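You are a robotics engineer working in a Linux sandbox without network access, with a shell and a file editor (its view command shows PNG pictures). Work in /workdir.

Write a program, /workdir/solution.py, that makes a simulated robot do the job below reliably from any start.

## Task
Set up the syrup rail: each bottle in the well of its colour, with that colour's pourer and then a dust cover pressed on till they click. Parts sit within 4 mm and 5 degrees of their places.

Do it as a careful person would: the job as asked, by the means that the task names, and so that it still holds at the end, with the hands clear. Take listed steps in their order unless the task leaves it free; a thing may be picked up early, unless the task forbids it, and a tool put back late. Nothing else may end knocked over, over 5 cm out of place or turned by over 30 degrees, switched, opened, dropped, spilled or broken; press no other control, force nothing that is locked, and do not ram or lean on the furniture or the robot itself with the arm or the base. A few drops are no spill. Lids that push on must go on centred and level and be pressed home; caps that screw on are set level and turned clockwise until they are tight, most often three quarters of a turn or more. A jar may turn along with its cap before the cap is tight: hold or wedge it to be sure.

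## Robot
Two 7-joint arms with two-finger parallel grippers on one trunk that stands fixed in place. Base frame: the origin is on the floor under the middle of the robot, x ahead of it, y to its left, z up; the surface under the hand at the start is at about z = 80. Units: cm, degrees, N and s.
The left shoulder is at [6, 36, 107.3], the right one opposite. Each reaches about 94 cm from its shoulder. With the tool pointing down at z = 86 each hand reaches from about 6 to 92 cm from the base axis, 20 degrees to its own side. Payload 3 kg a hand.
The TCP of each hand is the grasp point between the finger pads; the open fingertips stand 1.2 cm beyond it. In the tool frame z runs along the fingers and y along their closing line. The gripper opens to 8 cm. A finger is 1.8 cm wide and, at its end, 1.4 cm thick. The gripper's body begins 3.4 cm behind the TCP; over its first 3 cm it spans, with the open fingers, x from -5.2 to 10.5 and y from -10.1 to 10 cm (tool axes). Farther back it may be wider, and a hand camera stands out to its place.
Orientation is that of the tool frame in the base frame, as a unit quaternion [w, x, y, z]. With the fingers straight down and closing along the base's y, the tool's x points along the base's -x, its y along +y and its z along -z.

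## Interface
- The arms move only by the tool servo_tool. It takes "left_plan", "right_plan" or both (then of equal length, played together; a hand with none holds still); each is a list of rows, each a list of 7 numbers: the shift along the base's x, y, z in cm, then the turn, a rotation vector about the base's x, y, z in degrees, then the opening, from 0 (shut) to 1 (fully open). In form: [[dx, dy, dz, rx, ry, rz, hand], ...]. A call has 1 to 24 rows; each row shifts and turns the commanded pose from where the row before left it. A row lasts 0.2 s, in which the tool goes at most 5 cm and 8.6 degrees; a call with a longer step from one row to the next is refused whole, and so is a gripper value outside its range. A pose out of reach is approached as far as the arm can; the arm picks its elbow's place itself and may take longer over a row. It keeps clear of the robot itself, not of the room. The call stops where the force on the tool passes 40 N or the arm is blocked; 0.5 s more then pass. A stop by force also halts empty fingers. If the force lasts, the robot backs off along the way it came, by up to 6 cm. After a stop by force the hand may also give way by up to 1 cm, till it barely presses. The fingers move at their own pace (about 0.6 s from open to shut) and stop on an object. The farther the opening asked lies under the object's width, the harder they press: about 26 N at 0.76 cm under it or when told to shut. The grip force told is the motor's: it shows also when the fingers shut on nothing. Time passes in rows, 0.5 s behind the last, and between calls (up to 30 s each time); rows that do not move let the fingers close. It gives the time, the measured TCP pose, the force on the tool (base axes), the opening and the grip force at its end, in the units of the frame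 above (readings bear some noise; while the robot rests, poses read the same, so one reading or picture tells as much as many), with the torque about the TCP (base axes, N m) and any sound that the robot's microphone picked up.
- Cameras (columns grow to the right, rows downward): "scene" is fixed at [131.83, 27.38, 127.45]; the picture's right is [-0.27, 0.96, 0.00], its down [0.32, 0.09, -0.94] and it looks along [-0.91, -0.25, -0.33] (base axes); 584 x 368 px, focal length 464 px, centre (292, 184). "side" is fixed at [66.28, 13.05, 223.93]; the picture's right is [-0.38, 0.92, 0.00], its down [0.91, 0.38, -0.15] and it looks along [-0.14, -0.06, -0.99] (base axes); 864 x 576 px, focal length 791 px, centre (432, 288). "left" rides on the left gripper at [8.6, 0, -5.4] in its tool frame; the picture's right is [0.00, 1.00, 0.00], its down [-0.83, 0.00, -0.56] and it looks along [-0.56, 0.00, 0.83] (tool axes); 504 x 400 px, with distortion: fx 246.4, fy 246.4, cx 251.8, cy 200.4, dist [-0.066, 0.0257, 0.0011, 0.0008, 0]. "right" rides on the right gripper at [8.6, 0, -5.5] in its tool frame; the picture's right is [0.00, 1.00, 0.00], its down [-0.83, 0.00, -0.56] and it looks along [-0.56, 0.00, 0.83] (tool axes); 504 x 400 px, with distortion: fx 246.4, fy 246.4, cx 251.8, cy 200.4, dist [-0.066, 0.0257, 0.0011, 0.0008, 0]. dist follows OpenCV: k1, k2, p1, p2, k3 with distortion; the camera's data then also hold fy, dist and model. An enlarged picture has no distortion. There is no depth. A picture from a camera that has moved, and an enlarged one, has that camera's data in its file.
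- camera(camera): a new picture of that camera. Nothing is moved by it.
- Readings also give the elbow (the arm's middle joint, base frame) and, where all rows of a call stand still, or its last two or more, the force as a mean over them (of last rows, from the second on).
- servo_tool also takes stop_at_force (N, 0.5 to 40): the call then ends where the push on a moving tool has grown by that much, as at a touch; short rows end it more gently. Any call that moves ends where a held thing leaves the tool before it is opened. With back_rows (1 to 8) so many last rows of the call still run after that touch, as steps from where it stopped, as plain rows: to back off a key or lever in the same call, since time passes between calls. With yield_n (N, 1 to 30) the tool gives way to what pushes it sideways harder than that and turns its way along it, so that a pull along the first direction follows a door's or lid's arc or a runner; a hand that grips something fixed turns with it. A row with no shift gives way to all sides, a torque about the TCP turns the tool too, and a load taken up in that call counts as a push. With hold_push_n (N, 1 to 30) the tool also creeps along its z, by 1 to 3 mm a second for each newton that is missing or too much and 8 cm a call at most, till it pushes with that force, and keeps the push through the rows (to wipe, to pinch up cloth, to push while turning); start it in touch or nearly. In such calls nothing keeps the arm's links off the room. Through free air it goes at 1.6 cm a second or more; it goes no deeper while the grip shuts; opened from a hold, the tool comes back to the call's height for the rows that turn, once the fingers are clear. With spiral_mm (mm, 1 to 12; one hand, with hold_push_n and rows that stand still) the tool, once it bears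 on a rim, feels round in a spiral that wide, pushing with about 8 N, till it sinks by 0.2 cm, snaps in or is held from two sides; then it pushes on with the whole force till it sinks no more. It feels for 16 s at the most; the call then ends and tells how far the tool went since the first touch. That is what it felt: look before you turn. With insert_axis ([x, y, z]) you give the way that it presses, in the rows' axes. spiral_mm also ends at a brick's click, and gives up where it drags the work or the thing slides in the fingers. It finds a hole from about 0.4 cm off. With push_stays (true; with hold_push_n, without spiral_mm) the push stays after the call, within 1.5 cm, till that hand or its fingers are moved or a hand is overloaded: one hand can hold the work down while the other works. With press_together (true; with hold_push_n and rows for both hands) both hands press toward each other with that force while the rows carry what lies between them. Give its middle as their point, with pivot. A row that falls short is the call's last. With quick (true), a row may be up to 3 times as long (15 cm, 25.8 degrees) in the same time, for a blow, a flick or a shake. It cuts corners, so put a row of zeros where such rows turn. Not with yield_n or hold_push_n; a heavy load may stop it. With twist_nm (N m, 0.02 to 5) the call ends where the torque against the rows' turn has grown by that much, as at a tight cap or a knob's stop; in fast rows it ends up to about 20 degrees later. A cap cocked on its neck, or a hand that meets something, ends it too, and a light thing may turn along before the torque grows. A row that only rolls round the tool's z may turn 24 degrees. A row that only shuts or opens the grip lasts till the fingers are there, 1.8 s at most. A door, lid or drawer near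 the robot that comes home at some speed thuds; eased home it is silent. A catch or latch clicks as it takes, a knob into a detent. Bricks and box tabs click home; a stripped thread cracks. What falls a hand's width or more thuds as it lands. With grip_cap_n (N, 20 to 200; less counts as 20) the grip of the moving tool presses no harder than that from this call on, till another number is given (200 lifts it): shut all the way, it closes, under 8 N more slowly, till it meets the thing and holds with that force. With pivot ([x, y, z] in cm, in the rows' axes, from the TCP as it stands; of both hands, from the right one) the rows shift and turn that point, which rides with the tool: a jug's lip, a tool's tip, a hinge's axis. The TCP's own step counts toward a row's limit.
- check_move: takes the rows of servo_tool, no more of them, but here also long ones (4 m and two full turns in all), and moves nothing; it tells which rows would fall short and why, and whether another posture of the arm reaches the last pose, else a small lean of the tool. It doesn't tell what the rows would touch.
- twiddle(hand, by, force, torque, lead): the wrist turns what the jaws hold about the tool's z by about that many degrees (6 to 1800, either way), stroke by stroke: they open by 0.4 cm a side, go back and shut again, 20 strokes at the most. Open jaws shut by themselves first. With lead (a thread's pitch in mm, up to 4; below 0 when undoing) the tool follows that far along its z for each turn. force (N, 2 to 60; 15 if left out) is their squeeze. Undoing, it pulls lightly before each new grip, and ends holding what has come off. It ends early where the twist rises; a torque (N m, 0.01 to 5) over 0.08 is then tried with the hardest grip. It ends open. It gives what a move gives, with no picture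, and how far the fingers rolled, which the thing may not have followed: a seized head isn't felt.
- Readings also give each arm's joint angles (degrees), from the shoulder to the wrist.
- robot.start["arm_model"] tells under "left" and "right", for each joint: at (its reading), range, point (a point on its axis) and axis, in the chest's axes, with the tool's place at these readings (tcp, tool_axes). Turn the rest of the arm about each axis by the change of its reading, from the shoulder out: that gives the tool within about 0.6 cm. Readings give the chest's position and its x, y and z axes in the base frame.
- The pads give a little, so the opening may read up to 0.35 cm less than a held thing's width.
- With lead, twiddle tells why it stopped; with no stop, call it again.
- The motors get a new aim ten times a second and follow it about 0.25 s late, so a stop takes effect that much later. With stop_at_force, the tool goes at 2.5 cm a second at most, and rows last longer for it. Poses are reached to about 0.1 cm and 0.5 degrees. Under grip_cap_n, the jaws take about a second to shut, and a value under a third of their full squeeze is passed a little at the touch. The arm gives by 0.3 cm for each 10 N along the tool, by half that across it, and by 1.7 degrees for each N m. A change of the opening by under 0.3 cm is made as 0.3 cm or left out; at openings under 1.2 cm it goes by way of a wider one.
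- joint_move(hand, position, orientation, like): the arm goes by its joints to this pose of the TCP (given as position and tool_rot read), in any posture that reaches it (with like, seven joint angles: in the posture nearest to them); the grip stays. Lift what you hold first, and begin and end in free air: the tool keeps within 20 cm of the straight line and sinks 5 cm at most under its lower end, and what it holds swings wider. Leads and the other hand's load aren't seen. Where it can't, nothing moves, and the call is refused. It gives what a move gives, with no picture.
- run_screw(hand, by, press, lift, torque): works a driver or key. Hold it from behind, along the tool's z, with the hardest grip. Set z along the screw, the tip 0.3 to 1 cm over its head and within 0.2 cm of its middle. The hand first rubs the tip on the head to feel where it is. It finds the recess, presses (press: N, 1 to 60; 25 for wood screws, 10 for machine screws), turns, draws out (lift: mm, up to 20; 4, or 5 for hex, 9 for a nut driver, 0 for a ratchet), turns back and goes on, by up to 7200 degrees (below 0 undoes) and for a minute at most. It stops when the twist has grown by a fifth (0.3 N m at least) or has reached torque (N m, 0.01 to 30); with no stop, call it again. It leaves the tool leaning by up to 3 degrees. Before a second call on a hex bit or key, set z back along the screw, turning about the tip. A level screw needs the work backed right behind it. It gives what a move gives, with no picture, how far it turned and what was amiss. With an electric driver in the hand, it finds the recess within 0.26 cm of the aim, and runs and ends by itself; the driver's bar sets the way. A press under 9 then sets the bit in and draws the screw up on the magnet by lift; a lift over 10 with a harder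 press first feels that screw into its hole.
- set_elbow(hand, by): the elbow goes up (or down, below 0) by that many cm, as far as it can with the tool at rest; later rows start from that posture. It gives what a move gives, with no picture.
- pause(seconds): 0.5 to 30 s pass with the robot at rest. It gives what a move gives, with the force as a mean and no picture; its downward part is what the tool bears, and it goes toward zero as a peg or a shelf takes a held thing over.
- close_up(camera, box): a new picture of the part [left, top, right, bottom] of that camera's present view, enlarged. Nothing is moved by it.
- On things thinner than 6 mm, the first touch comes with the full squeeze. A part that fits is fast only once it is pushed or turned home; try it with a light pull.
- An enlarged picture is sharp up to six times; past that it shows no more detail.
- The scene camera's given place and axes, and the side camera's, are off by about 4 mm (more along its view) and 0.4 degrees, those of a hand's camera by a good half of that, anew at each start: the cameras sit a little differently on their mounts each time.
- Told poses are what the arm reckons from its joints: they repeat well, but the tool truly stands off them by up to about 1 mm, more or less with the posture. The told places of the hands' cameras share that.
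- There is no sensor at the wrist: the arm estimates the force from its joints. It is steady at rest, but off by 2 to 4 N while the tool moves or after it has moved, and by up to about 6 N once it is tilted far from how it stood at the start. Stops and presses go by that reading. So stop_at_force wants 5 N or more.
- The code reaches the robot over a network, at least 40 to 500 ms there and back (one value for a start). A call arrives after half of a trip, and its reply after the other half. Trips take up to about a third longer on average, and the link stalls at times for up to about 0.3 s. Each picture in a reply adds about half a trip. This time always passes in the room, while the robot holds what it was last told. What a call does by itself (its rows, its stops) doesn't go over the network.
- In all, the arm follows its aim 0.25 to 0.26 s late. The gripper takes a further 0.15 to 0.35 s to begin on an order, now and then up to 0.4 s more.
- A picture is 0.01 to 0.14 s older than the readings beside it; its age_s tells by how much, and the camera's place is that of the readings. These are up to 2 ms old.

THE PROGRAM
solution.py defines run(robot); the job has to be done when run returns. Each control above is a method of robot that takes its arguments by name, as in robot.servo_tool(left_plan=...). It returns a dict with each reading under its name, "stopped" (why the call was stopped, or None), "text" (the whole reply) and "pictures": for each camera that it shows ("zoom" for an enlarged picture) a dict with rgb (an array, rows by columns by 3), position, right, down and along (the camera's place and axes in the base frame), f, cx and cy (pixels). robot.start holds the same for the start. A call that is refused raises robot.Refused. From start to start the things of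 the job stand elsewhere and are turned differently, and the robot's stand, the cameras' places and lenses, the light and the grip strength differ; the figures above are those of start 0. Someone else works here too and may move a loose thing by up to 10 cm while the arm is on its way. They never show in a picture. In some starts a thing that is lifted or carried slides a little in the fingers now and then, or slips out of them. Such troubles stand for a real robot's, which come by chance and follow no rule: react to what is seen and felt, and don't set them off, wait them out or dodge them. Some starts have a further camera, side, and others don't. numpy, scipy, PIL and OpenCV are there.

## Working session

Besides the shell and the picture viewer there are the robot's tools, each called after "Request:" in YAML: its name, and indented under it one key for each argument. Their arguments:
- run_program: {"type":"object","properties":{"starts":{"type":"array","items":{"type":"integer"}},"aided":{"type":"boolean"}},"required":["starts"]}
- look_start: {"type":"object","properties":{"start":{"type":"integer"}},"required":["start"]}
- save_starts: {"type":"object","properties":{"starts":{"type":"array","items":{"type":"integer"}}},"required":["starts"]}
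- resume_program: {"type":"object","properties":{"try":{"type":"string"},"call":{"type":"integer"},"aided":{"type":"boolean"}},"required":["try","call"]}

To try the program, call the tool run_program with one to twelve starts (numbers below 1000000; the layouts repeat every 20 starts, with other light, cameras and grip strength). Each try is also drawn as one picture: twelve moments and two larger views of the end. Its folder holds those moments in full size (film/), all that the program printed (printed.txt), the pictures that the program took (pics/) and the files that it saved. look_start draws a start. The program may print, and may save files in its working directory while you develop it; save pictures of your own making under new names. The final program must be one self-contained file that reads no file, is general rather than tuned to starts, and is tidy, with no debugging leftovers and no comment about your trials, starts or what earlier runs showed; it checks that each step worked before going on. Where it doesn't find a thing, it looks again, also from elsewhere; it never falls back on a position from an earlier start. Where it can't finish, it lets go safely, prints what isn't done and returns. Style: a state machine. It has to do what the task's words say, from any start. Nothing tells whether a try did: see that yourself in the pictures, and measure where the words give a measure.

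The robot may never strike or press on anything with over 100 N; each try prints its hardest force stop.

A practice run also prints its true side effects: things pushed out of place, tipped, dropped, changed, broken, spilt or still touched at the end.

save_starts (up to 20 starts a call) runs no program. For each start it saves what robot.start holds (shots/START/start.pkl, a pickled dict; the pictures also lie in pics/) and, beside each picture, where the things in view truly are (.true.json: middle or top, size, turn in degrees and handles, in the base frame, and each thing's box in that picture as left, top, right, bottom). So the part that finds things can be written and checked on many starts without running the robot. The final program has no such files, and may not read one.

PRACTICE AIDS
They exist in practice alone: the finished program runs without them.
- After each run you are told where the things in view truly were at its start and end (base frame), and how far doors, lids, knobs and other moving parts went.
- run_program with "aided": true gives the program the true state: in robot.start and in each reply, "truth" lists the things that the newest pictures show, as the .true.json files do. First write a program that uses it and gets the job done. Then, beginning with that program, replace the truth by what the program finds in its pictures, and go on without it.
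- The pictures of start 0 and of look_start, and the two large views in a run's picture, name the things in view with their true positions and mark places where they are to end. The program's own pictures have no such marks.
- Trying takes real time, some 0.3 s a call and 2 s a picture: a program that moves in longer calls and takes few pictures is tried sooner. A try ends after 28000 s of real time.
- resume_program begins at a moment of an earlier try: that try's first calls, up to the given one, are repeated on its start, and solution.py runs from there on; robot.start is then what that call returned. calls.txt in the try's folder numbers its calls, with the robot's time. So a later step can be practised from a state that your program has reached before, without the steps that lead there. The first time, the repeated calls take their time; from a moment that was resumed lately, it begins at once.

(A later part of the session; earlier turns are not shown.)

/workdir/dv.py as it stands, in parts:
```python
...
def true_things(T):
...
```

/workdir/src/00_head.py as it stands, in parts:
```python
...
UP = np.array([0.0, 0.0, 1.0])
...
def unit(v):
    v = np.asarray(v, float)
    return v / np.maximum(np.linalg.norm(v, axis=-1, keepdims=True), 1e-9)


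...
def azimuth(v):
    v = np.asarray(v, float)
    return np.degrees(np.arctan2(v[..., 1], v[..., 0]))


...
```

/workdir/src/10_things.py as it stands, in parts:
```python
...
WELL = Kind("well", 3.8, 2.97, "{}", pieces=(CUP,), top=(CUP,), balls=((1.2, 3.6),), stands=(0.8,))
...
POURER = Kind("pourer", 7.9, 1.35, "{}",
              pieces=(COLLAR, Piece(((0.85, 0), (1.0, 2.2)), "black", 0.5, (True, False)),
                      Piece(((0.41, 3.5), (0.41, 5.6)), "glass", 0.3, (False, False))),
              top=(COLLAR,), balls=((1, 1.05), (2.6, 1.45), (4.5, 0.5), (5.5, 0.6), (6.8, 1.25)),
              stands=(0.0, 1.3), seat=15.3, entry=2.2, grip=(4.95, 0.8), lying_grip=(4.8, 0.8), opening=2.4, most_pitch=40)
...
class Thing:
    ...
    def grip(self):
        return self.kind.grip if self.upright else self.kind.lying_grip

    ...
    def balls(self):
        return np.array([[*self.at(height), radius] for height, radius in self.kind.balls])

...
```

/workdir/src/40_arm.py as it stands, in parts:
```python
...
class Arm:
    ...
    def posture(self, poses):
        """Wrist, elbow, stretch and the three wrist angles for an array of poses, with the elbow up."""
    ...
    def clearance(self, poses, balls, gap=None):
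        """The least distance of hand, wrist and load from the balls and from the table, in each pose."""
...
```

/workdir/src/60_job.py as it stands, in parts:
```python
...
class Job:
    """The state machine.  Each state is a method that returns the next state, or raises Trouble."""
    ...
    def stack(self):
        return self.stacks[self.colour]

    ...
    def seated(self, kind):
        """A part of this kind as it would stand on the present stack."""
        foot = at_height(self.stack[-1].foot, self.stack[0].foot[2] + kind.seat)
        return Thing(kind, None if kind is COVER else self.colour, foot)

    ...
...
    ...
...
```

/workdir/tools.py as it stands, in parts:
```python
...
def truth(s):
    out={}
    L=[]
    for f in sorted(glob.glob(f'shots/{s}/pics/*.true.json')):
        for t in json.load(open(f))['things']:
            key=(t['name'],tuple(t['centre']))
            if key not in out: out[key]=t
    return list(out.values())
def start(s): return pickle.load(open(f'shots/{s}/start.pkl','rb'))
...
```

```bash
                                  for part_way in np.linspace(-0.1, 1.1, 12)])
        return State.CHOOSE

    # ---- the states: bringing one part home

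    def choose(self):
        """Picks the next part: the lowest layer first, and in it the well that is farthest from the parts."""
        open_colours = [colour for colour, stack in self.stacks.items()
                        if len(stack) < len(STACK) and self.tries[colour, len(stack)] < self.MOST_TRIES]
        if not open_colours:
            return State.INSPECT
        layer = min(len(self.stacks[colour]) for colour in open_colours)
        supply = [thing for thing in self.loose if thing.kind is STACK[layer]]
        self.colour = max((colour for colour in open_colours if len(self.stacks[colour]) == layer),
                          key=lambda colour: sum(apart(self.stacks[colour][0].foot, thing.foot) for thing in supply))
        self.tries[self.colour, layer] += 1
        parts = [thing for thing in supply if thing.colour in (self.colour, None)]
        if not parts:
            return State.SURVEY
        self.part = min(parts, key=lambda thing: apart(thing.foot, self.stack[0].foot) + 50 * (not thing.upright))
        try:
            self.plan_for(self.part, self.arms)
            self.use(self.plan.arm)
        except Trouble:
            self.use(min(self.arms, key=lambda arm: apart(arm.shoulder, self.part.foot)))
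        return State.LOCATE

    def locate(self):
        """Looks closely at the part, at a slant and from straight above, and plans its way."""
        guess = self.part
        views = [self.look_at(guess, slants, 28 if guess.kind is BOTTLE else 22)[1] for slants in ((-25, 25), (0,))]
        places = grid_round(guess.mark, 2.5, 0.4)
        found = search(guess.kind, guess.colour, views, places, False, 2) + search(guess.kind, guess.colour, views, places, True, 3)
        found = [refine(thing, views, (0.2, 0.2, 0.3), (0, 0, 0) if thing.upright else (3, 3, 3), 0.08) for thing in found]
        part = max((thing for thing in found if abs(thing.balls[0, 2] - thing.balls[0, 3] - TABLE - 0.7) < 1.5),
                   key=lambda thing: thing.score * (1 if thing.upright else 0.75), default=replace(guess, score=0))
        if part.upright and part.score:
            part.foot[2] = TABLE + min((0, BOARD, *part.kind.stands), key=lambda stand: abs(TABLE + stand - part.foot[2]))
            if apart(part.foot, guess.foot) > 0.8:
                views[1] = self.look_at(part, (0,), 28 if guess.kind is BOTTLE else 22)[1]
            seen = from_above(part, views[1], 0.6)
            part = replace(seen, foot=at_height(seen.foot, part.foot[2]), bend=bend_of(seen, views[1]) if seen.kind is POURER else None)
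        self.loose.remove(guess)
        if part.score < 0.42 or (part.kind is BOTTLE and label_colour(part, views) != part.colour):
            self.mistaken.append(guess)
            return State.SURVEY
        self.part = part
        self.loose.append(part)
        self.plan_for(part, [self.arm])
        return State.PICK

    def pick(self):
        """Comes down round the part, feeling for anything in the way, and grips it."""
        arm, part = self.arm, self.part
        width = part.grip[1]
        arm.opening = width + part.kind.opening
        above = no_lower(self.plan.pick, np.max(part.balls[:, 2] + part.balls[:, 3]) + 2.2)
        arm.travel(above, self.balls())
        if arm.move(self.plan.pick, speed=5, force=9, rest=1) and arm.pose[2] > self.plan.pick[2] + 0.6:
            raise Trouble("something is in the way of the fingers")
        arm.set_opening(0)
        if abs(arm.gap - width) > 0.3:
            arm.set_opening(width + part.kind.opening)
            raise Trouble("the fingers did not get the %s" % part)
        arm.take(part)
        self.loose.remove(part)
        self.width = arm.gap
        return State.CARRY if self.to_seat else State.PUT_DOWN

    def carry_to(self, goal):
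        """Carries the upright part to a hand pose, round tall things and no higher than it has to."""
        arm, balls = self.arm, self.balls()
        lowest = max(TABLE + 2.5, TABLE + 16 - self.plan.grip)
        tall = balls[balls[:, 2] + balls[:, 3] > lowest + 4]
        line = self.ground.route(arm.held().foot, arm.held(goal).foot, tall, arm.load.kind.radius)
        poses = self.plan.holding(line + lowest * UP, np.linspace(arm.pose[3], goal[3], len(line)))
        lifts = np.arange(0.0, 30)
        clear = np.array([arm.clearance(shifted(poses, lift * UP), balls, 0) > 1.4 for lift in lifts])
        poses[:, 2] += ndimage.maximum_filter1d(lifts[np.argmax(clear, 0)], 3)
        arm.move(poses[0], speed=12)
        arm.move(*poses[1:])
        arm.travel(goal, balls)

    def check_hold(self, view):
        """Raises Trouble if the part has slid in the fingers."""
        held = self.arm.held()
        fit = refine(held, [view], (0.3, 0.3, 0))
        if abs(self.arm.gap - self.width) > 0.25 or (held.kind is POURER and (fit.score < 0.15 or apart(fit.foot, held.foot) > 0.7)):
            raise Trouble("the %s has slid in the fingers" % held)

    def viewpoint_on_stack(self, shun=None):
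        """A pose from which the top of the stack is seen from above, past the held part."""
        target, arm = self.stack[-1], self.arm
        if arm.load.kind is BOTTLE:
            return arm.viewpoint(target.mark, 25, (6,), self.balls(), (self.plan.pitch,), (-40, 0), shun)
        return arm.viewpoint(target.mark, 21 + (target.kind is BOTTLE) * 6, (0,), self.balls(), aims=(-24, -8), shun=shun)

    def carry(self):
        self.carry_to(self.viewpoint_on_stack())
        return State.AIM

    def aim(self):
        """Looks at the top of the stack from above, and at the part in the hand."""
        arm, target = self.arm, self.stack[-1]
        for again in (False, True):
            if again:
                arm.travel(self.viewpoint_on_stack(arm.pose[3]), self.balls())
            wide = arm.look()
            self.check_hold(wide)
            seen = from_above(target, arm.look_closely(wide, target, 1.5), 1.2)
            if seen.score > 0.4:
                target.foot[:2] = seen.foot[:2]
                return State.INSERT
        self.lost = True
        raise Trouble("the %s is not where it was" % target)

    def insert(self):
        """Lowers the part into its seat; if it lands on the rim, tries again a little to each side."""
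        arm, kind = self.arm, self.arm.load.kind
        home = self.plan.holding(self.seated(kind).foot, self.plan.place[3:4])[0]
        top = np.max(balls_of(self.stack) @ [0, 0, 1, 1]) - self.seated(kind).foot[2]
        arm.travel(shifted(home, (top + 1.7) * UP), self.balls())
        arm.clicked = False
        for offset in (0 * UP, *(0.25 * heading(home[3] + np.array([0, 180, 90, 270, 45, 135, 225, 315])))):
            arm.move(at_height_pose(shifted(home, offset), arm.pose[2]), speed=3, rest=1)
            arm.move(shifted(home, offset + (kind.entry + 0.6) * UP), speed=5, force=10) or arm.move(shifted(home, offset - 0.6 * UP), speed=1.5, force=12)
            if arm.clicked or arm.pose[2] < home[2] + 0.55 * kind.entry:
                self.plan.place = shifted(home, offset)
                return State.PRESS if kind.clicks else State.RELEASE
            arm.move(shifted(arm.pose, 0.8 * UP), speed=5)
        raise Trouble("the %s does not go in" % arm.load)

    def press(self):
        """Presses the part down till it clicks."""
        arm = self.arm
        for force in (26, 30, 34):
            if not arm.clicked:
                arm.move(shifted(self.plan.place, -1.8 * UP), speed=1.5, force=force)
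                arm.move(shifted(arm.pose, 0.0 * UP))
        if not arm.clicked:
            raise Trouble("the %s does not click" % arm.load)
        return State.RELEASE

    def let_go(self):
        arm = self.arm
        part, arm.load = arm.held(), None
        arm.set_opening(arm.gap + part.kind.opening)
        arm.move(no_lower(arm.pose, part.at(part.kind.height)[2] + 3.5), speed=12)
        return part

    def release(self):
        """Lets go of the part, which is home."""
        kind = self.arm.load.kind
        if self.arm.held().foot[2] > self.seated(kind).foot[2] + 0.5 and not self.arm.clicked:
            raise Trouble("the %s is not down" % self.arm.load)
        self.stack.append(self.seated(kind))
        self.let_go()
        return State.CHOOSE

    # ---- the states: when something went wrong

    def put_down(self):
        """Stands the held part on a free spot of the cloth."""
        arm, plan, balls = self.arm, self.plan, self.balls()
        if self.to_seat:
            spots = self.ground.free_spots(arm.held().foot, balls)
            ranks, yaws = combinations(np.arange(len(spots)), YAWS)
            poses = plan.holding(spots[ranks], yaws)
            costs = end_costs(arm, shifted(poses, 3 * UP), balls, arm.gap + 2) + 0.3 * ranks + abs(yaws - arm.pose[3]) / 90
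            plan.place, self.to_seat = poses[np.argmin(costs)], False
        above = shifted(plan.place, 4 * UP)
        if arm.held().upright:
            self.carry_to(above)
        else:
            arm.move(shifted(arm.pose, 3 * UP), speed=8)
            arm.travel(above, balls, TABLE + 14)
        arm.move(shifted(plan.place, -1.0 * UP), speed=2, force=7)
        part = self.let_go()
        self.loose.append(replace(part, foot=at_height(part.foot, TABLE), axis=UP, bend=None))
        return State.SURVEY if self.lost else State.CHOOSE

    def trace(self):
        """After a drop: sees whether the part has fallen into its seat."""
        self.arm.move(no_lower(shifted(self.arm.pose, 4 * UP), TABLE + 28))
        self.arm.set_opening(8)
        self.mistaken = []
        return State.SURVEY

    def recover(self):
        """Backs away upwards, and frees the hand if it holds something."""
        arm = self.arm
        if arm.load:
            arm.move(shifted(arm.pose, 3 * UP), speed=8)
            return State.PUT_DOWN
        arm.move(no_lower(arm.pose, TABLE + 28))
        return State.CHOOSE if len(self.calibrated) == len(self.arms) and self.ground else State.SURVEY

    # ---- the states: the end

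    def inspect(self):
        for self.colour in self.stacks:
            self.look_at(self.stack[-1], (0,), 24)
            self.look_at(self.stack[-1], (-25, 25), 24)
        return State.FINISH

    def finish(self):
        for arm in self.arms:
            arm.go_home(self.balls())
        return State.END


def run(robot):
    Job(robot).run()
EOF
python - <<'EOF'
s=open('/workdir/src/60_job.py').read()
s=s.replace("arm.move(at_height_pose(shifted(home, offset), arm.pose[2]), speed=3, rest=1)","arm.move(no_lower(shifted(home, offset), arm.pose[2]), speed=3, rest=1)")
s=s.replace("        self.colour = self.part = self.plan = None\n","        self.colour = self.part = self.plan = self.width = None\n        self.lost = False\n")
s=s.replace("        self.surveys += 1\n","        self.surveys, self.lost = self.surveys + 1, False\n")
s=s.replace("                arm.move(shifted(arm.pose, 0.0 * UP))\n","")
open('/workdir/src/60_job.py','w').write(s)
EOF
cat > dev_wrap.py <<'EOF'


# ======== dev only
import pickle as _pk, time as _tm, traceback as _tb
def _f(x):
    if isinstance(x,Thing): return '%s@%s%s s%.2f%s'%(x,np.round(x.foot,2).tolist(),'' if x.upright else ' ax%s'%np.round(x.axis,2).tolist(),x.score,'' if x.bend is None else ' b%d'%x.bend)
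    if isinstance(x,(np.ndarray,float)): return str(np.round(x,2).tolist())
    if isinstance(x,list): return '['+', '.join(map(_f,x))+']'
    return str(x)
class Recorder:
    def __init__(s,robot):
        s._r=robot; s.start=robot.start; s.Refused=robot.Refused; s.tag=''; s.n=0; s.truth=robot.start.get('truth'); s.t=0; s.job=None
        s.L=open('log.txt','w'); s.D=open('data.pkl','wb'); s.J=open('joints.txt','w')
    def log(s,*a): print('%6.1f #%d'%(s.t,s.n),*map(_f,a),file=s.L,flush=True)
    def __getattr__(s,name):
        f=getattr(s._r,name)
        def call(**k):
            s.n+=1; rep=f(**k); s.t=rep.get('t',s.t)
            if rep.get('pictures'):
                s.truth=rep.get('truth',s.truth)
                for key,p in rep['pictures'].items():
                    p=dict(p); p['png']=cv2.imencode('.jpg',p.pop('rgb'),[cv2.IMWRITE_JPEG_QUALITY,97,cv2.IMWRITE_JPEG_SAMPLING_FACTOR,cv2.IMWRITE_JPEG_SAMPLING_FACTOR_444])[1]
                    h=k.get('camera'); a=[a for a in s.job.arms if a.name==h][0]; q=a.rotation.as_quat()
                    _pk.dump(dict(tag=s.tag,n=s.n,h=h,key=key,p=p,truth=rep.get('truth'),pos=a.pose[:3],rot=[q[3],*q[:3]],gap=a.gap,mount=a.mount,load=a.load and (a.load.kind.name,a.load.colour,a.load.foot,a.load.axis)),s.D); s.D.flush()
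            sh=[v for k_,v in rep.items() if 'reach' in k_]
            if sh or rep.get('heard') or rep.get('stopped'):
                h='left' if 'left_plan' in k else 'right'
                s.log('     !',(rep.get('stopped') or '')[:60],rep.get('heard',''),str(sh or '')[:160],'z',rep[h+'_position'][2],'F',rep[h+'_ft_force'][2],'gap',rep[h+'_finger_gap'],rep[h+'_joint angles'] if sh else '')
            for h in('left','right'):
                if h+'_plan' in k: print(s.n,s.tag,h,rep[h+'_position'],rep[h+'_tool_rot'],rep[h+'_joint angles'],rep[h+'_finger_gap'],sep=';',file=s.J,flush=True)
            return rep
        return call
def _err(r,t):
    L=[x for x in (r.truth or []) if ('syrup bottle' if t.kind is BOTTLE else t.kind.name) in x['name']]
    if not L: return ''
    m=t.at(t.kind.height/2); x=min(L,key=lambda x:np.linalg.norm(x['centre']-m)); return 'err%s tilt%s %s'%(np.round(m-x['centre'],2).tolist(),x['tilt'],x['name'].split()[0])
def run(robot):
    r=Recorder(robot); job=r.job=Job(r); G=globals()
    def spy(name,show):
        f=G[name]
        def g(*a,**k):
            out=f(*a,**k); show(out,*a); return out
        G[name]=g
    spy('from_above',lambda o,t,*a:r.log('     above',o,'d',o.foot-t.foot,_err(r,o)))
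    spy('calibrate',lambda o,*a:r.log('     mount',o))
    ch=job.check_hold
    def check(view):
        h=job.arm.held(); f=refine(h,[view],(0.3,0.3,0)); r.log('     hold s%.2f'%f.score,f.foot-h.foot,'gap',job.arm.gap,_err(r,h)); return ch(view)
    job.check_hold=check
    for st in State:
        if st is State.END: continue
        def mk(st,f):
            def g():
                r.tag=st.name; t0=_tm.process_time()
                try: nx=f()
                except Exception as e:
                    r.log(st.name,'RAISED',repr(e))
                    if not isinstance(e,Trouble): r.log(_tb.format_exc())
                    raise
                x=[]
                if st is State.TAKE_STOCK: x=['\n   '+_f(t) for t in job.loose]
                if st is State.LOCATE and nx is State.PICK: p=job.plan; x=[job.part,_err(r,job.part),p.arm.name,'cost %.1f pitch %d yaws %d %d'%(p.cost,p.pitch,p.pick[3],p.place[3]),'' if job.to_seat else 'to spot %s'%p.place[:2]]
                if st is State.PICK: x=[job.arm.gap]
                if st is State.CHOOSE: x=[job.colour,job.part]
                if x or nx.name in('SURVEY','END'): r.log(st.name,'>',nx.name,*x,'cpu%.0f'%(_tm.process_time()-t0))
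                return nx
            return g
        setattr(job,st.value,mk(st,getattr(job,st.value)))
    if 'dev_setup' in G: G['dev_setup'](r,job)
    job.run()
EOF
cat > mk.sh <<'EOF'
#!/bin/bash
# mk.sh [dev] [extra.py]
cd /workdir; if [ "$1" = dev ]; then cat src/*.py dev_wrap.py $2 > solution.py; else cat src/*.py > solution.py; fi; python -c "import solution" && wc -l solution.py
EOF
chmod +x mk.sh; ./mk.sh dev; sed -i 's/return View(d\[.p.\],mount,hand)/return View(d["p"],d.get("mount",mount) if not np.any(mount) else mount,() if hand is None else hand)/' dv.py
```

```text
1242 solution.py
```

```bash
cd /workdir && cat > t8.py <<'EOF'
from dv import *
class R: pass
for s in range(int(sys.argv[1]),int(sys.argv[2])):
    r=R(); r.start=start(s); J=Job(r); T=true_things(truth(s)); t0=time.time()
    for a in J.arms: a.gap=0
    J.stacks={t.colour:[t] for t in T if t.kind is WELL}; J.loose=[t for t in T if t.kind is not WELL]
    P=[t for t in J.loose if t.kind is POURER]; n=np.cross(unit(P[0].foot-P[1].foot),UP); n*=-np.sign(n[0])
    for t in P: t.bend=azimuth(n)
    J.use=lambda a:None; out=''
    if len(J.loose)<12: print(s,'missing'); continue
    J.ground=R(); J.ground.free_spots=lambda *a:np.zeros((0,3))
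    for k in range(12):
        J.choose(); p=J.plan
        if p is None: out+=' NONE'
        else:
            st,tw,be=[x for x in p.arm.posture(np.array([p.pick,p.place]))[2:5]]
            out+=' %s%d:%.0f'%(p.arm.name[0],p.pitch,p.cost)+('(s%d/%d t%d b%d c%.1f/%.1f)'%(*st,tw[0],be[0],p.arm.clearance(p.pick[None],J.balls(J.part),J.part.grip[1]+J.part.kind.opening)[0],p.arm.clearance(p.place[None],J.balls(J.part,*J.stack),J.part.grip[1]+J.part.kind.opening)[0]) if k in(4,8) else '')
        J.loose.remove(J.part); J.stack.append(J.seated(J.part.kind))
    print(s,out,'%.0fs'%(time.time()-t0))
EOF
python t8.py 0 20
```

```text
0  l0:0 l0:0 l0:0 l0:0 r15:7(s40/65 t21 b39 c0.9/4.4) l0:1 r0:0 r0:0 l0:2(s67/54 t0 b58 c2.2/4.0) r10:1 r0:0 r0:0 1s
1  l5:0 l0:0 l0:0 l0:0 r10:7(s41/65 t14 b36 c1.1/4.2) l0:1 r0:1 r5:0 l0:1(s66/50 t0 b57 c2.2/3.7) r10:2 r5:0 r0:0 1s
2  l0:0 l0:0 l0:0 l0:0 l20:6(s65/43 t19 b37 c0.5/4.2) l0:2 r5:0 r0:0 r20:3(s52/62 t27 b46 c2.2/1.7) r0:2 r0:0 r0:0 1s
3  l0:0 l0:0 l0:0 l0:0 l15:6(s66/52 t3 b40 c0.8/4.1) l0:1 r0:1 r5:0 l10:1(s63/55 t0 b40 c1.7/2.0) r15:2 r0:0 r0:0 1s
4  l10:2 l5:0 l0:0 l0:0 l10:6(s67/55 t1 b47 c1.0/4.2) l0:1 r15:3 r0:1 l15:4(s63/54 t2 b34 c0.9/1.7) l20:4 r10:2 r0:1 1s
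5  l10:1 l0:0 l0:0 l0:0 r15:6(s39/63 t33 b25 c0.9/4.2) l15:2 r0:1 r0:0 r20:3(s50/62 t33 b37 c2.0/1.6) r10:2 r5:1 r0:0 1s
6  l10:1 l0:0 l0:0 l0:0 r20:8(s38/64 t41 b30 c0.8/4.4) l0:2 r0:1 r0:0 r15:6(s52/66 t19 b46 c1.4/2.2) r10:2 r0:0 r0:0 1s
7  l0:0 l0:0 l0:0 l0:0 l15:7(s66/42 t1 b40 c1.0/4.3) l0:1 r5:0 r5:0 r20:3(s45/63 t35 b34 c1.9/2.1) r10:2 r0:0 r0:0 1s
8  l0:0 l0:0 l0:0 l0:0 r15:6(s41/63 t17 b42 c0.9/4.5) l0:2 r0:0 r0:0 r10:4(s47/65 t17 b36 c2.0/2.1) r0:1 r0:0 r0:0 1s
9  l0:0 l0:0 l0:0 l0:0 r25:10(s47/63 t5 b61 c0.3/5.0) l10:2 r0:1 r0:0 r25:4(s50/63 t37 b43 c2.3/1.7) r15:2 r0:0 r0:0 1s
10  l0:0 l0:0 l0:0 l0:0 r10:7(s36/65 t23 b21 c1.1/4.5) l5:3 r0:1 r0:0 r10:4(s48/65 t16 b37 c1.8/2.3) r0:1 r0:0 r0:0 1s
11  l5:0 l0:0 l0:0 l0:0 l10:5(s64/51 t1 b43 c1.0/4.2) l0:1 r0:3 r0:0 l5:4(s68/53 t5 b60 c1.8/2.6) r20:3 r10:2 r0:0 1s
12  l0:0 l0:0 l0:0 l0:0 r25:10(s49/65 t7 b62 c0.3/4.9) l5:2 r0:0 r0:0 l15:1(s63/53 t2 b35 c1.8/2.5) r15:2 r0:0 r0:0 1s
13  l5:0 l0:0 l0:0 l0:0 l15:10(s69/56 t1 b46 c0.8/4.1) l10:2 r10:3 r0:0 l20:3(s64/57 t3 b30 c1.6/2.2) r25:3 r10:1 r0:0 1s
14  l5:1 l0:0 l0:0 l0:0 r15:7(s40/64 t21 b39 c1.0/4.3) l0:2 r0:0 r5:0 l0:3(s67/54 t0 b60 c2.2/3.6) r10:1 r0:0 r0:0 1s
15  l15:2 l0:1 l0:0 l0:0 l10:5(s66/52 t1 b46 c1.1/4.3) l0:1 r15:4 r10:3 l0:1(s66/56 t0 b56 c2.2/3.7) l20:3 r15:3 r15:3 1s
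16  l5:0 l0:0 l0:0 l0:0 r10:5(s37/63 t22 b26 c1.0/4.2) r10:2 r0:0 r0:0 r20:2(s52/61 t28 b45 c2.3/1.7) r10:1 r0:0 r0:0 1s
17  l0:0 l0:0 l0:0 l0:0 l15:7(s67/54 t1 b41 c0.8/4.2) l0:1 r5:3 r0:0 l15:2(s63/56 t3 b35 c1.8/2.1) r25:3 r10:1 r0:0 1s
18  l0:0 l0:0 l0:0 l0:0 r10:5(s37/62 t21 b21 c1.0/4.2) r5:1 r10:0 r0:0 r15:2(s49/61 t25 b35 c2.1/1.7) r0:0 r0:0 r0:0 1s
19  l15:2 l0:0 l0:0 l0:0 l10:7(s67/50 t1 b48 c1.0/4.3) l0:1 r0:3 r0:1 l15:2(s63/48 t2 b34 c1.5/2.1) r20:3 r10:2 r0:1 1s
```

Request:
run_program:
  starts: [0,9]
  aided: true

```text
start 0: the program ran to its end; ended at 499 s after 273 calls; force stops 0; side effects: syr cover0 is still touched; picture: runs/013_start0/film.png
truly, at the start (base frame, cm): syrup rail middle [62.5, 4.8, 82.3], turned -94.0 degrees; grenadine syrup bottle middle [59.6, 32.9, 89.6], turned -78.0 degrees; honey syrup bottle middle [49.9, 41.1, 89.6], turned -98.0 degrees; mint syrup bottle middle [58.9, 41.8, 89.6], turned -81.0 degrees; violet syrup bottle middle [50.6, 32.2, 89.6], turned -90.0 degrees; red pourer middle [52.5, -33.2, 85.3], turned -76.0 degrees; clear dust cover middle [57.8, -19.5, 84.9], turned -76.0 degrees; yellow pourer middle [49.6, -21.5, 85.3], turned -76.0 degrees; clear dust cover middle [59.3, -25.3, 84.9], turned -76.0 degrees; green pourer middle [53.9, -39.0, 85.3], turned -76.0 degrees; clear dust cover middle [60.7, -31.1, 84.9], turned -76.0 degrees; purple pourer middle [51.0, -27.3, 85.3], turned -76.0 degrees; clear dust cover middle [62.2, -36.9, 84.9], turned -76.0 degrees; pourer board middle [56.1, -29.2, 81.7], turned -76.0 degrees; syrup bottle board middle [54.7, 37.0, 80.4], turned -86.0 degrees; shot glass middle [73.0, -38.0, 83.0], turned -90.0 degrees
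truly, at the end (base frame, cm): syrup rail middle [62.5, 4.8, 82.3], turned -94.0 degrees; grenadine syrup bottle middle [63.3, 16.7, 89.5], turned -78.0 degrees; honey syrup bottle middle [62.7, 8.8, 89.5], turned -98.0 degrees; mint syrup bottle middle [62.2, 0.8, 89.5], turned -80.0 degrees; violet syrup bottle middle [61.7, -7.2, 89.5], turned -89.0 degrees; red pourer middle [63.3, 16.7, 100.1], turned 66.0 degrees; clear dust cover middle [32.0, 54.0, 116.5], turned -105.0 degrees; yellow pourer middle [62.7, 8.8, 100.1], turned -76.0 degrees; clear dust cover middle [59.2, -25.3, 84.9], turned -76.0 degrees; green pourer middle [62.2, 0.8, 100.1], turned -106.0 degrees; clear dust cover middle [60.6, -31.1, 84.9], turned -76.0 degrees; purple pourer middle [61.7, -7.2, 100.1], turned -56.0 degrees; clear dust cover middle [62.1, -36.9, 84.9], turned -76.0 degrees
Trouble in state CARRY: the left arm fell short
Trouble in state RECOVER: the left arm fell short
Trouble in state RECOVER: the left arm fell short
Trouble in state RECOVER: the left arm fell short
Trouble in state RECOVER: the left arm fell short
Trouble in state RECOVER: the left arm fell short
Trouble in state RECOVER: the left arm fell short
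Trouble in state RECOVER: the left arm fell short
Trouble in state RECOVER: the left arm fell short
Trouble in state RECOVER: the left arm fell short
Trouble in state RECOVER: the left arm fell short
Trouble in state RECOVER: the left arm fell short
Trouble in state RECOVER: the left arm fell short
Trouble in state RECOVER: the left arm fell short
Trouble in state RECOVER: the left arm fell short
Trouble in state RECOVER: the left arm fell short
Trouble in state RECOVER: the left arm fell short
Trouble in state RECOVER: the left arm fell short
Trouble in state RECOVER: the left arm fell short
Trouble in state RECOVER: the left arm fell short
Trouble in state RECOVER: the left arm fell short
Trouble in state RECOVER: the left arm fell short
Trouble in state RECOVER: the left arm fell short
Trouble in state RECOVER: the left arm fell short
Trouble in state RECOVER: the left arm fell short
Trouble in state RECOVER: the left arm fell short
Trouble in state RECOVER: the left arm fell short
Trouble in state RECOVER: the left arm fell short
Trouble in state RECOVER: the left arm fell short
Trouble in state RECOVER: the left arm fell short
Trouble in state RECOVER: the left arm fell short
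Trouble in state RECOVER: the left arm fell short
Trouble in state RECOVER: the left arm fell short
Trouble in state RECOVER: the left arm fell short
Trouble in state RECOVER: the left arm fell short
Trouble in state RECOVER: the left arm fell short
Trouble in state RECOVER: the left arm fell short
Trouble in state RECOVER: the left arm fell short
Trouble in state RECOVER: the left arm fell short
Trouble in state RECOVER: the left arm fell short
Trouble in state RECOVER: the left arm fell short
Not done: cover of the red well, cover of the yellow well, cover of the green well, cover of the purple well

start 9: the program ran to its end; ended at 584 s after 343 calls; force stops 0; side effects: none; picture: runs/013_start9/film.png
truly, at the start (base frame, cm): syrup rail middle [60.6, 8.5, 82.3], turned -100.0 degrees; grenadine syrup bottle middle [60.0, 32.9, 89.6], turned -79.0 degrees; honey syrup bottle middle [50.5, 41.3, 89.6], turned -99.0 degrees; mint syrup bottle middle [59.5, 41.8, 89.6], turned -82.0 degrees; violet syrup bottle middle [51.0, 32.4, 89.6], turned -91.0 degrees; red pourer middle [52.7, -32.5, 85.3], turned -99.0 degrees; clear dust cover middle [62.9, -21.9, 84.9], turned -99.0 degrees; yellow pourer middle [54.5, -20.7, 85.3], turned -99.0 degrees; clear dust cover middle [62.0, -27.9, 84.9], turned -99.0 degrees; green pourer middle [51.8, -38.5, 85.3], turned -99.0 degrees; clear dust cover middle [61.1, -33.8, 84.9], turned -99.0 degrees; purple pourer middle [53.6, -26.6, 85.3], turned -99.0 degrees; clear dust cover middle [60.2, -39.7, 84.9], turned -99.0 degrees; pourer board middle [57.6, -30.2, 81.7], turned -99.0 degrees; bottle cap middle [90.1, 33.5, 111.2], turned -102.0 degrees; shot glass middle [73.0, -38.0, 83.0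], turned -90.0 degrees
truly, at the end (base frame, cm): syrup rail middle [60.6, 8.5, 82.3], turned -100.0 degrees; grenadine syrup bottle middle [62.7, 20.3, 89.5], turned -79.0 degrees; honey syrup bottle middle [61.3, 12.3, 89.5], turned -99.0 degrees; mint syrup bottle middle [59.9, 4.5, 89.5], turned -82.0 degrees; violet syrup bottle middle [58.6, -3.3, 89.5], turned -88.0 degrees; red pourer middle [62.7, 20.3, 100.1], turned -1.0 degrees; clear dust cover middle [62.7, 20.3, 100.8], turned 11.0 degrees; yellow pourer middle [61.3, 12.3, 100.1], turned -29.0 degrees; clear dust cover middle [61.3, 12.3, 100.8], turned -9.0 degrees; green pourer middle [59.9, 4.5, 100.1], turned -119.0 degrees; clear dust cover middle [59.9, 4.5, 100.8], turned -99.0 degrees; purple pourer middle [58.6, -3.3, 100.1], turned -126.0 degrees; clear dust cover middle [58.6, -3.3, 100.8], turned -95.0 degrees
The syrup rail is set up.
```

```bash
cd /workdir; cut -c1-170 runs/013_start9/log.txt | grep -v "^   [a-z]" | sed -n '1,16p;34,52p;68,84p'; echo; grep -n -m3 -B3 "RAISED" runs/013_start0/log.txt | cut -c1-420 | head -8
```

```text
  45.9 #30      mount [0.19, -0.26, -0.3, 0.22, -0.09, -0.03]
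  68.0 #44      mount [0.17, 0.08, -0.0, -0.01, -0.23, -0.1]
  69.5 #45 TAKE_STOCK > CHOOSE 
  69.5 #45 CHOOSE > LOCATE purple purple bottle@[50.87, 32.28, 80.9] s0.53 cpu0
 103.8 #51      above purple bottle@[50.98, 32.31, 81.21] s0.80 d [0.05, -0.01, 0.31] err[-0.02, -0.09, 0.36] tilt0 violet
 103.8 #51 LOCATE > PICK purple bottle@[50.98, 32.31, 80.9] s0.80 err[-0.02, -0.09, 0.05] tilt0 violet left cost 0.0 pitch 0 yaws 140 140  cpu2
 113.3 #54 PICK > CARRY 3.31 cpu0
 120.6 #58      hold s0.63 [0.11, 0.04, 0.0] gap 3.31 err[-0.11, -0.08, -0.01] tilt1 violet
 120.6 #59      above purple well@[58.36, -3.39, 81.42] s0.91 d [-0.14, 0.13, 0.62] 
 133.9 #65 CHOOSE > LOCATE green green bottle@[59.44, 41.9, 80.0] s0.37 cpu0
 139.3 #71      above green bottle@[59.52, 41.77, 81.19] s0.78 d [0.03, 0.01, 0.29] err[0.02, -0.03, 0.34] tilt0 mint
 139.3 #71 LOCATE > PICK green bottle@[59.52, 41.77, 80.9] s0.78 err[0.02, -0.03, 0.05] tilt0 mint left cost 0.0 pitch 0 yaws 120 120  cpu2
 148.0 #74 PICK > CARRY 3.28 cpu0
 154.2 #78      hold s0.64 [0.1, -0.05, 0.0] gap 3.28 err[-0.1, -0.04, -0.02] tilt0 mint
 154.2 #79      above green well@[59.73, 4.59, 81.42] s0.91 d [-0.13, 0.16, 0.62] 
 163.4 #83      ! stopped in row 17 (left hand): the force on the tool changed   z 95.78 F -2.4 gap 3.28 
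 247.3 #136 PICK > CARRY 0.83 cpu0
 255.9 #140      hold s0.45 [-0.17, -0.08, 0.0] gap 0.83 err[0.03, -0.11, -0.46] tilt5 red
 255.9 #141      above red bottle@[62.62, 20.15, 80.91] s0.78 d [0.12, -0.04, 0.11] err[0.02, -0.05, 0.16] tilt0 grenadine
 267.0 #147      !  snap  z 101.04 F 22.9 gap 0.83 
 276.8 #151 CHOOSE > LOCATE yellow yellow pourer@[54.47, -20.83, 81.3] s0.48 cpu0
 284.2 #157      above yellow pourer@[54.38, -20.79, 81.41] s0.86 d [0.01, -0.0, 0.11] err[-0.02, 0.01, 0.06] tilt0 yellow
 284.2 #157 LOCATE > PICK yellow pourer@[54.38, -20.79, 81.3] s0.86 b166 err[-0.02, 0.01, -0.05] tilt0 yellow left cost 2.0 pitch 10 yaws -50 20  cpu1
 293.5 #160 PICK > CARRY 0.83 cpu0
 299.9 #164      hold s0.50 [-0.05, -0.11, 0.0] gap 0.83 err[-0.02, -0.06, 0.02] tilt10 yellow
 299.9 #165      above yellow bottle@[61.33, 12.33, 81.12] s0.85 d [-0.02, -0.1, 0.32] err[-0.07, -0.07, 0.37] tilt0 honey
 308.5 #169      ! stopped in row 12 (left hand): the force on the tool changed   z 101.45 F 3.0 gap 0.83 
 310.8 #170      ! stopped in row 7 (left hand): the force on the tool changed  snap  z 100.95 F 1.7 gap 0.83 
 318.0 #173 CHOOSE > LOCATE green green pourer@[51.81, -38.6, 81.3] s0.45 cpu0
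 322.3 #179      above green pourer@[51.75, -38.65, 81.06] s0.91 d [0.0, -0.01, -0.24] err[-0.05, -0.05, -0.29] tilt0 green
 322.3 #179 LOCATE > PICK green pourer@[51.75, -38.65, 81.3] s0.91 b165 err[-0.05, -0.05, -0.05] tilt0 green right cost 0.4 pitch 0 yaws -30 -50  cpu1
 331.8 #182 PICK > CARRY 0.83 cpu0
 339.1 #186      hold s0.55 [0.02, -0.07, 0.0] gap 0.83 err[-0.06, -0.03, -0.07] tilt16 green
 339.1 #187      above green bottle@[59.8, 4.45, 80.88] s0.79 d [0.06, -0.14, 0.08] err[-0.0, -0.05, 0.13] tilt0 mint
 347.2 #191      ! stopped in row 12 (right hand): the force on the tool change   z 101.31 F -1.2 gap 0.83 
 427.8 #241 CHOOSE > LOCATE yellow cover@[61.97, -27.98, 80.9] s0.62 cpu0
 435.8 #249      above cover@[61.95, -27.99, 80.89] s0.89 d [0.02, 0.02, -0.01] err[0.05, 0.01, 0.04] tilt0 clear
 435.8 #249 LOCATE > PICK cover@[61.95, -27.99, 80.9] s0.89 err[0.05, 0.01, 0.05] tilt0 clear right cost 1.6 pitch 15 yaws -60 30  cpu1
 444.6 #252 PICK > CARRY 3.38 cpu0
 452.2 #256      hold s0.61 [0.13, -0.26, 0.0] gap 3.38 err[0.04, 0.06, 0.05] tilt0 clear
 452.2 #257      above yellow pourer@[61.28, 12.27, 96.0] s0.91 d [-0.05, -0.07, -0.1] err[-0.02, -0.13, -0.15] tilt0 yellow
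 464.9 #263      ! stopped in row 14 (right hand): the force on the tool change   z 102.71 F -0.8 gap 3.38 
 467.3 #264      ! stopped in row 7 (right hand): the force on the tool changed snap  z 102.57 F -2.0 gap 3.38 
 470.4 #266 CHOOSE > LOCATE green cover@[61.05, -33.99, 80.9] s0.61 cpu0
 477.0 #273      above cover@[61.06, -33.96, 80.91] s0.89 d [0.01, 0.01, 0.01] err[-0.04, -0.06, 0.06] tilt0 clear
 477.0 #273 LOCATE > PICK cover@[61.06, -33.96, 80.9] s0.89 err[-0.04, -0.06, 0.05] tilt0 clear right cost 0.0 pitch 0 yaws -90 -90  cpu1
 486.4 #276 PICK > CARRY 3.38 cpu0
 497.1 #281      hold s0.58 [0.24, -0.22, 0.0] gap 3.38 err[0.0, -0.04, 0.05] tilt15 clear
 497.1 #282      above green pourer@[59.83, 4.36, 96.07] s0.87 d [0.03, -0.08, -0.03] err[0.03, -0.14, -0.08] tilt0 green
 510.0 #288      ! stopped in row 14 (right hand): the force on the tool change   z 102.69 F -0.2 gap 3.38 
 512.2 #289      ! stopped in row 7 (right hand): the force on the tool changed snap  z 102.56 F -0.9 gap 3.38 
 515.5 #291 CHOOSE > LOCATE purple cover@[60.23, -39.83, 80.9] s0.56 cpu0

74- 436.3 #227 LOCATE > PICK cover@[57.8, -19.43, 80.9] s0.90 err[0.0, -0.03, 0.05] tilt0 clear left cost 2.3 pitch 0 yaws 120 120  cpu1
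75- 447.1 #230 PICK > CARRY 3.33 cpu0
76- 450.5 #232      !   ['row 4 (row 4: the arm is stretched; short by 3.2 cm and 1.0 degrees)'] z 101.24 F -1.9 gap 3.33 [58.3, 73.0, -71.7, 27.7, 66.4, 96.7, -30.8]
77: 450.5 #232 CARRY RAISED Trouble('the left arm fell short')
78- 452.1 #233      !   ['row 2 (row 2: the arm is stretched; short by 1.5 cm and 0.0 degrees)'] z 102.73 F -2.1 gap 3.33 [56.7, 72.1, -70.3, 24.9, 65.1, 97.6, -29.5]
79: 452.1 #233 RECOVER RAISED Trouble('the left arm fell short')
80- 453.5 #234      !   ['row 1 (row 1: the arm is stretched; short by 0.9 cm and 0.0 degrees)'] z 103.45 F -2.3 gap 3.33 [56.7, 66.4, -53.3, 29.4, 47.8, 94.1, -29.2]
81: 453.5 #234 RECOVER RAISED Trouble('the left arm fell short')
```

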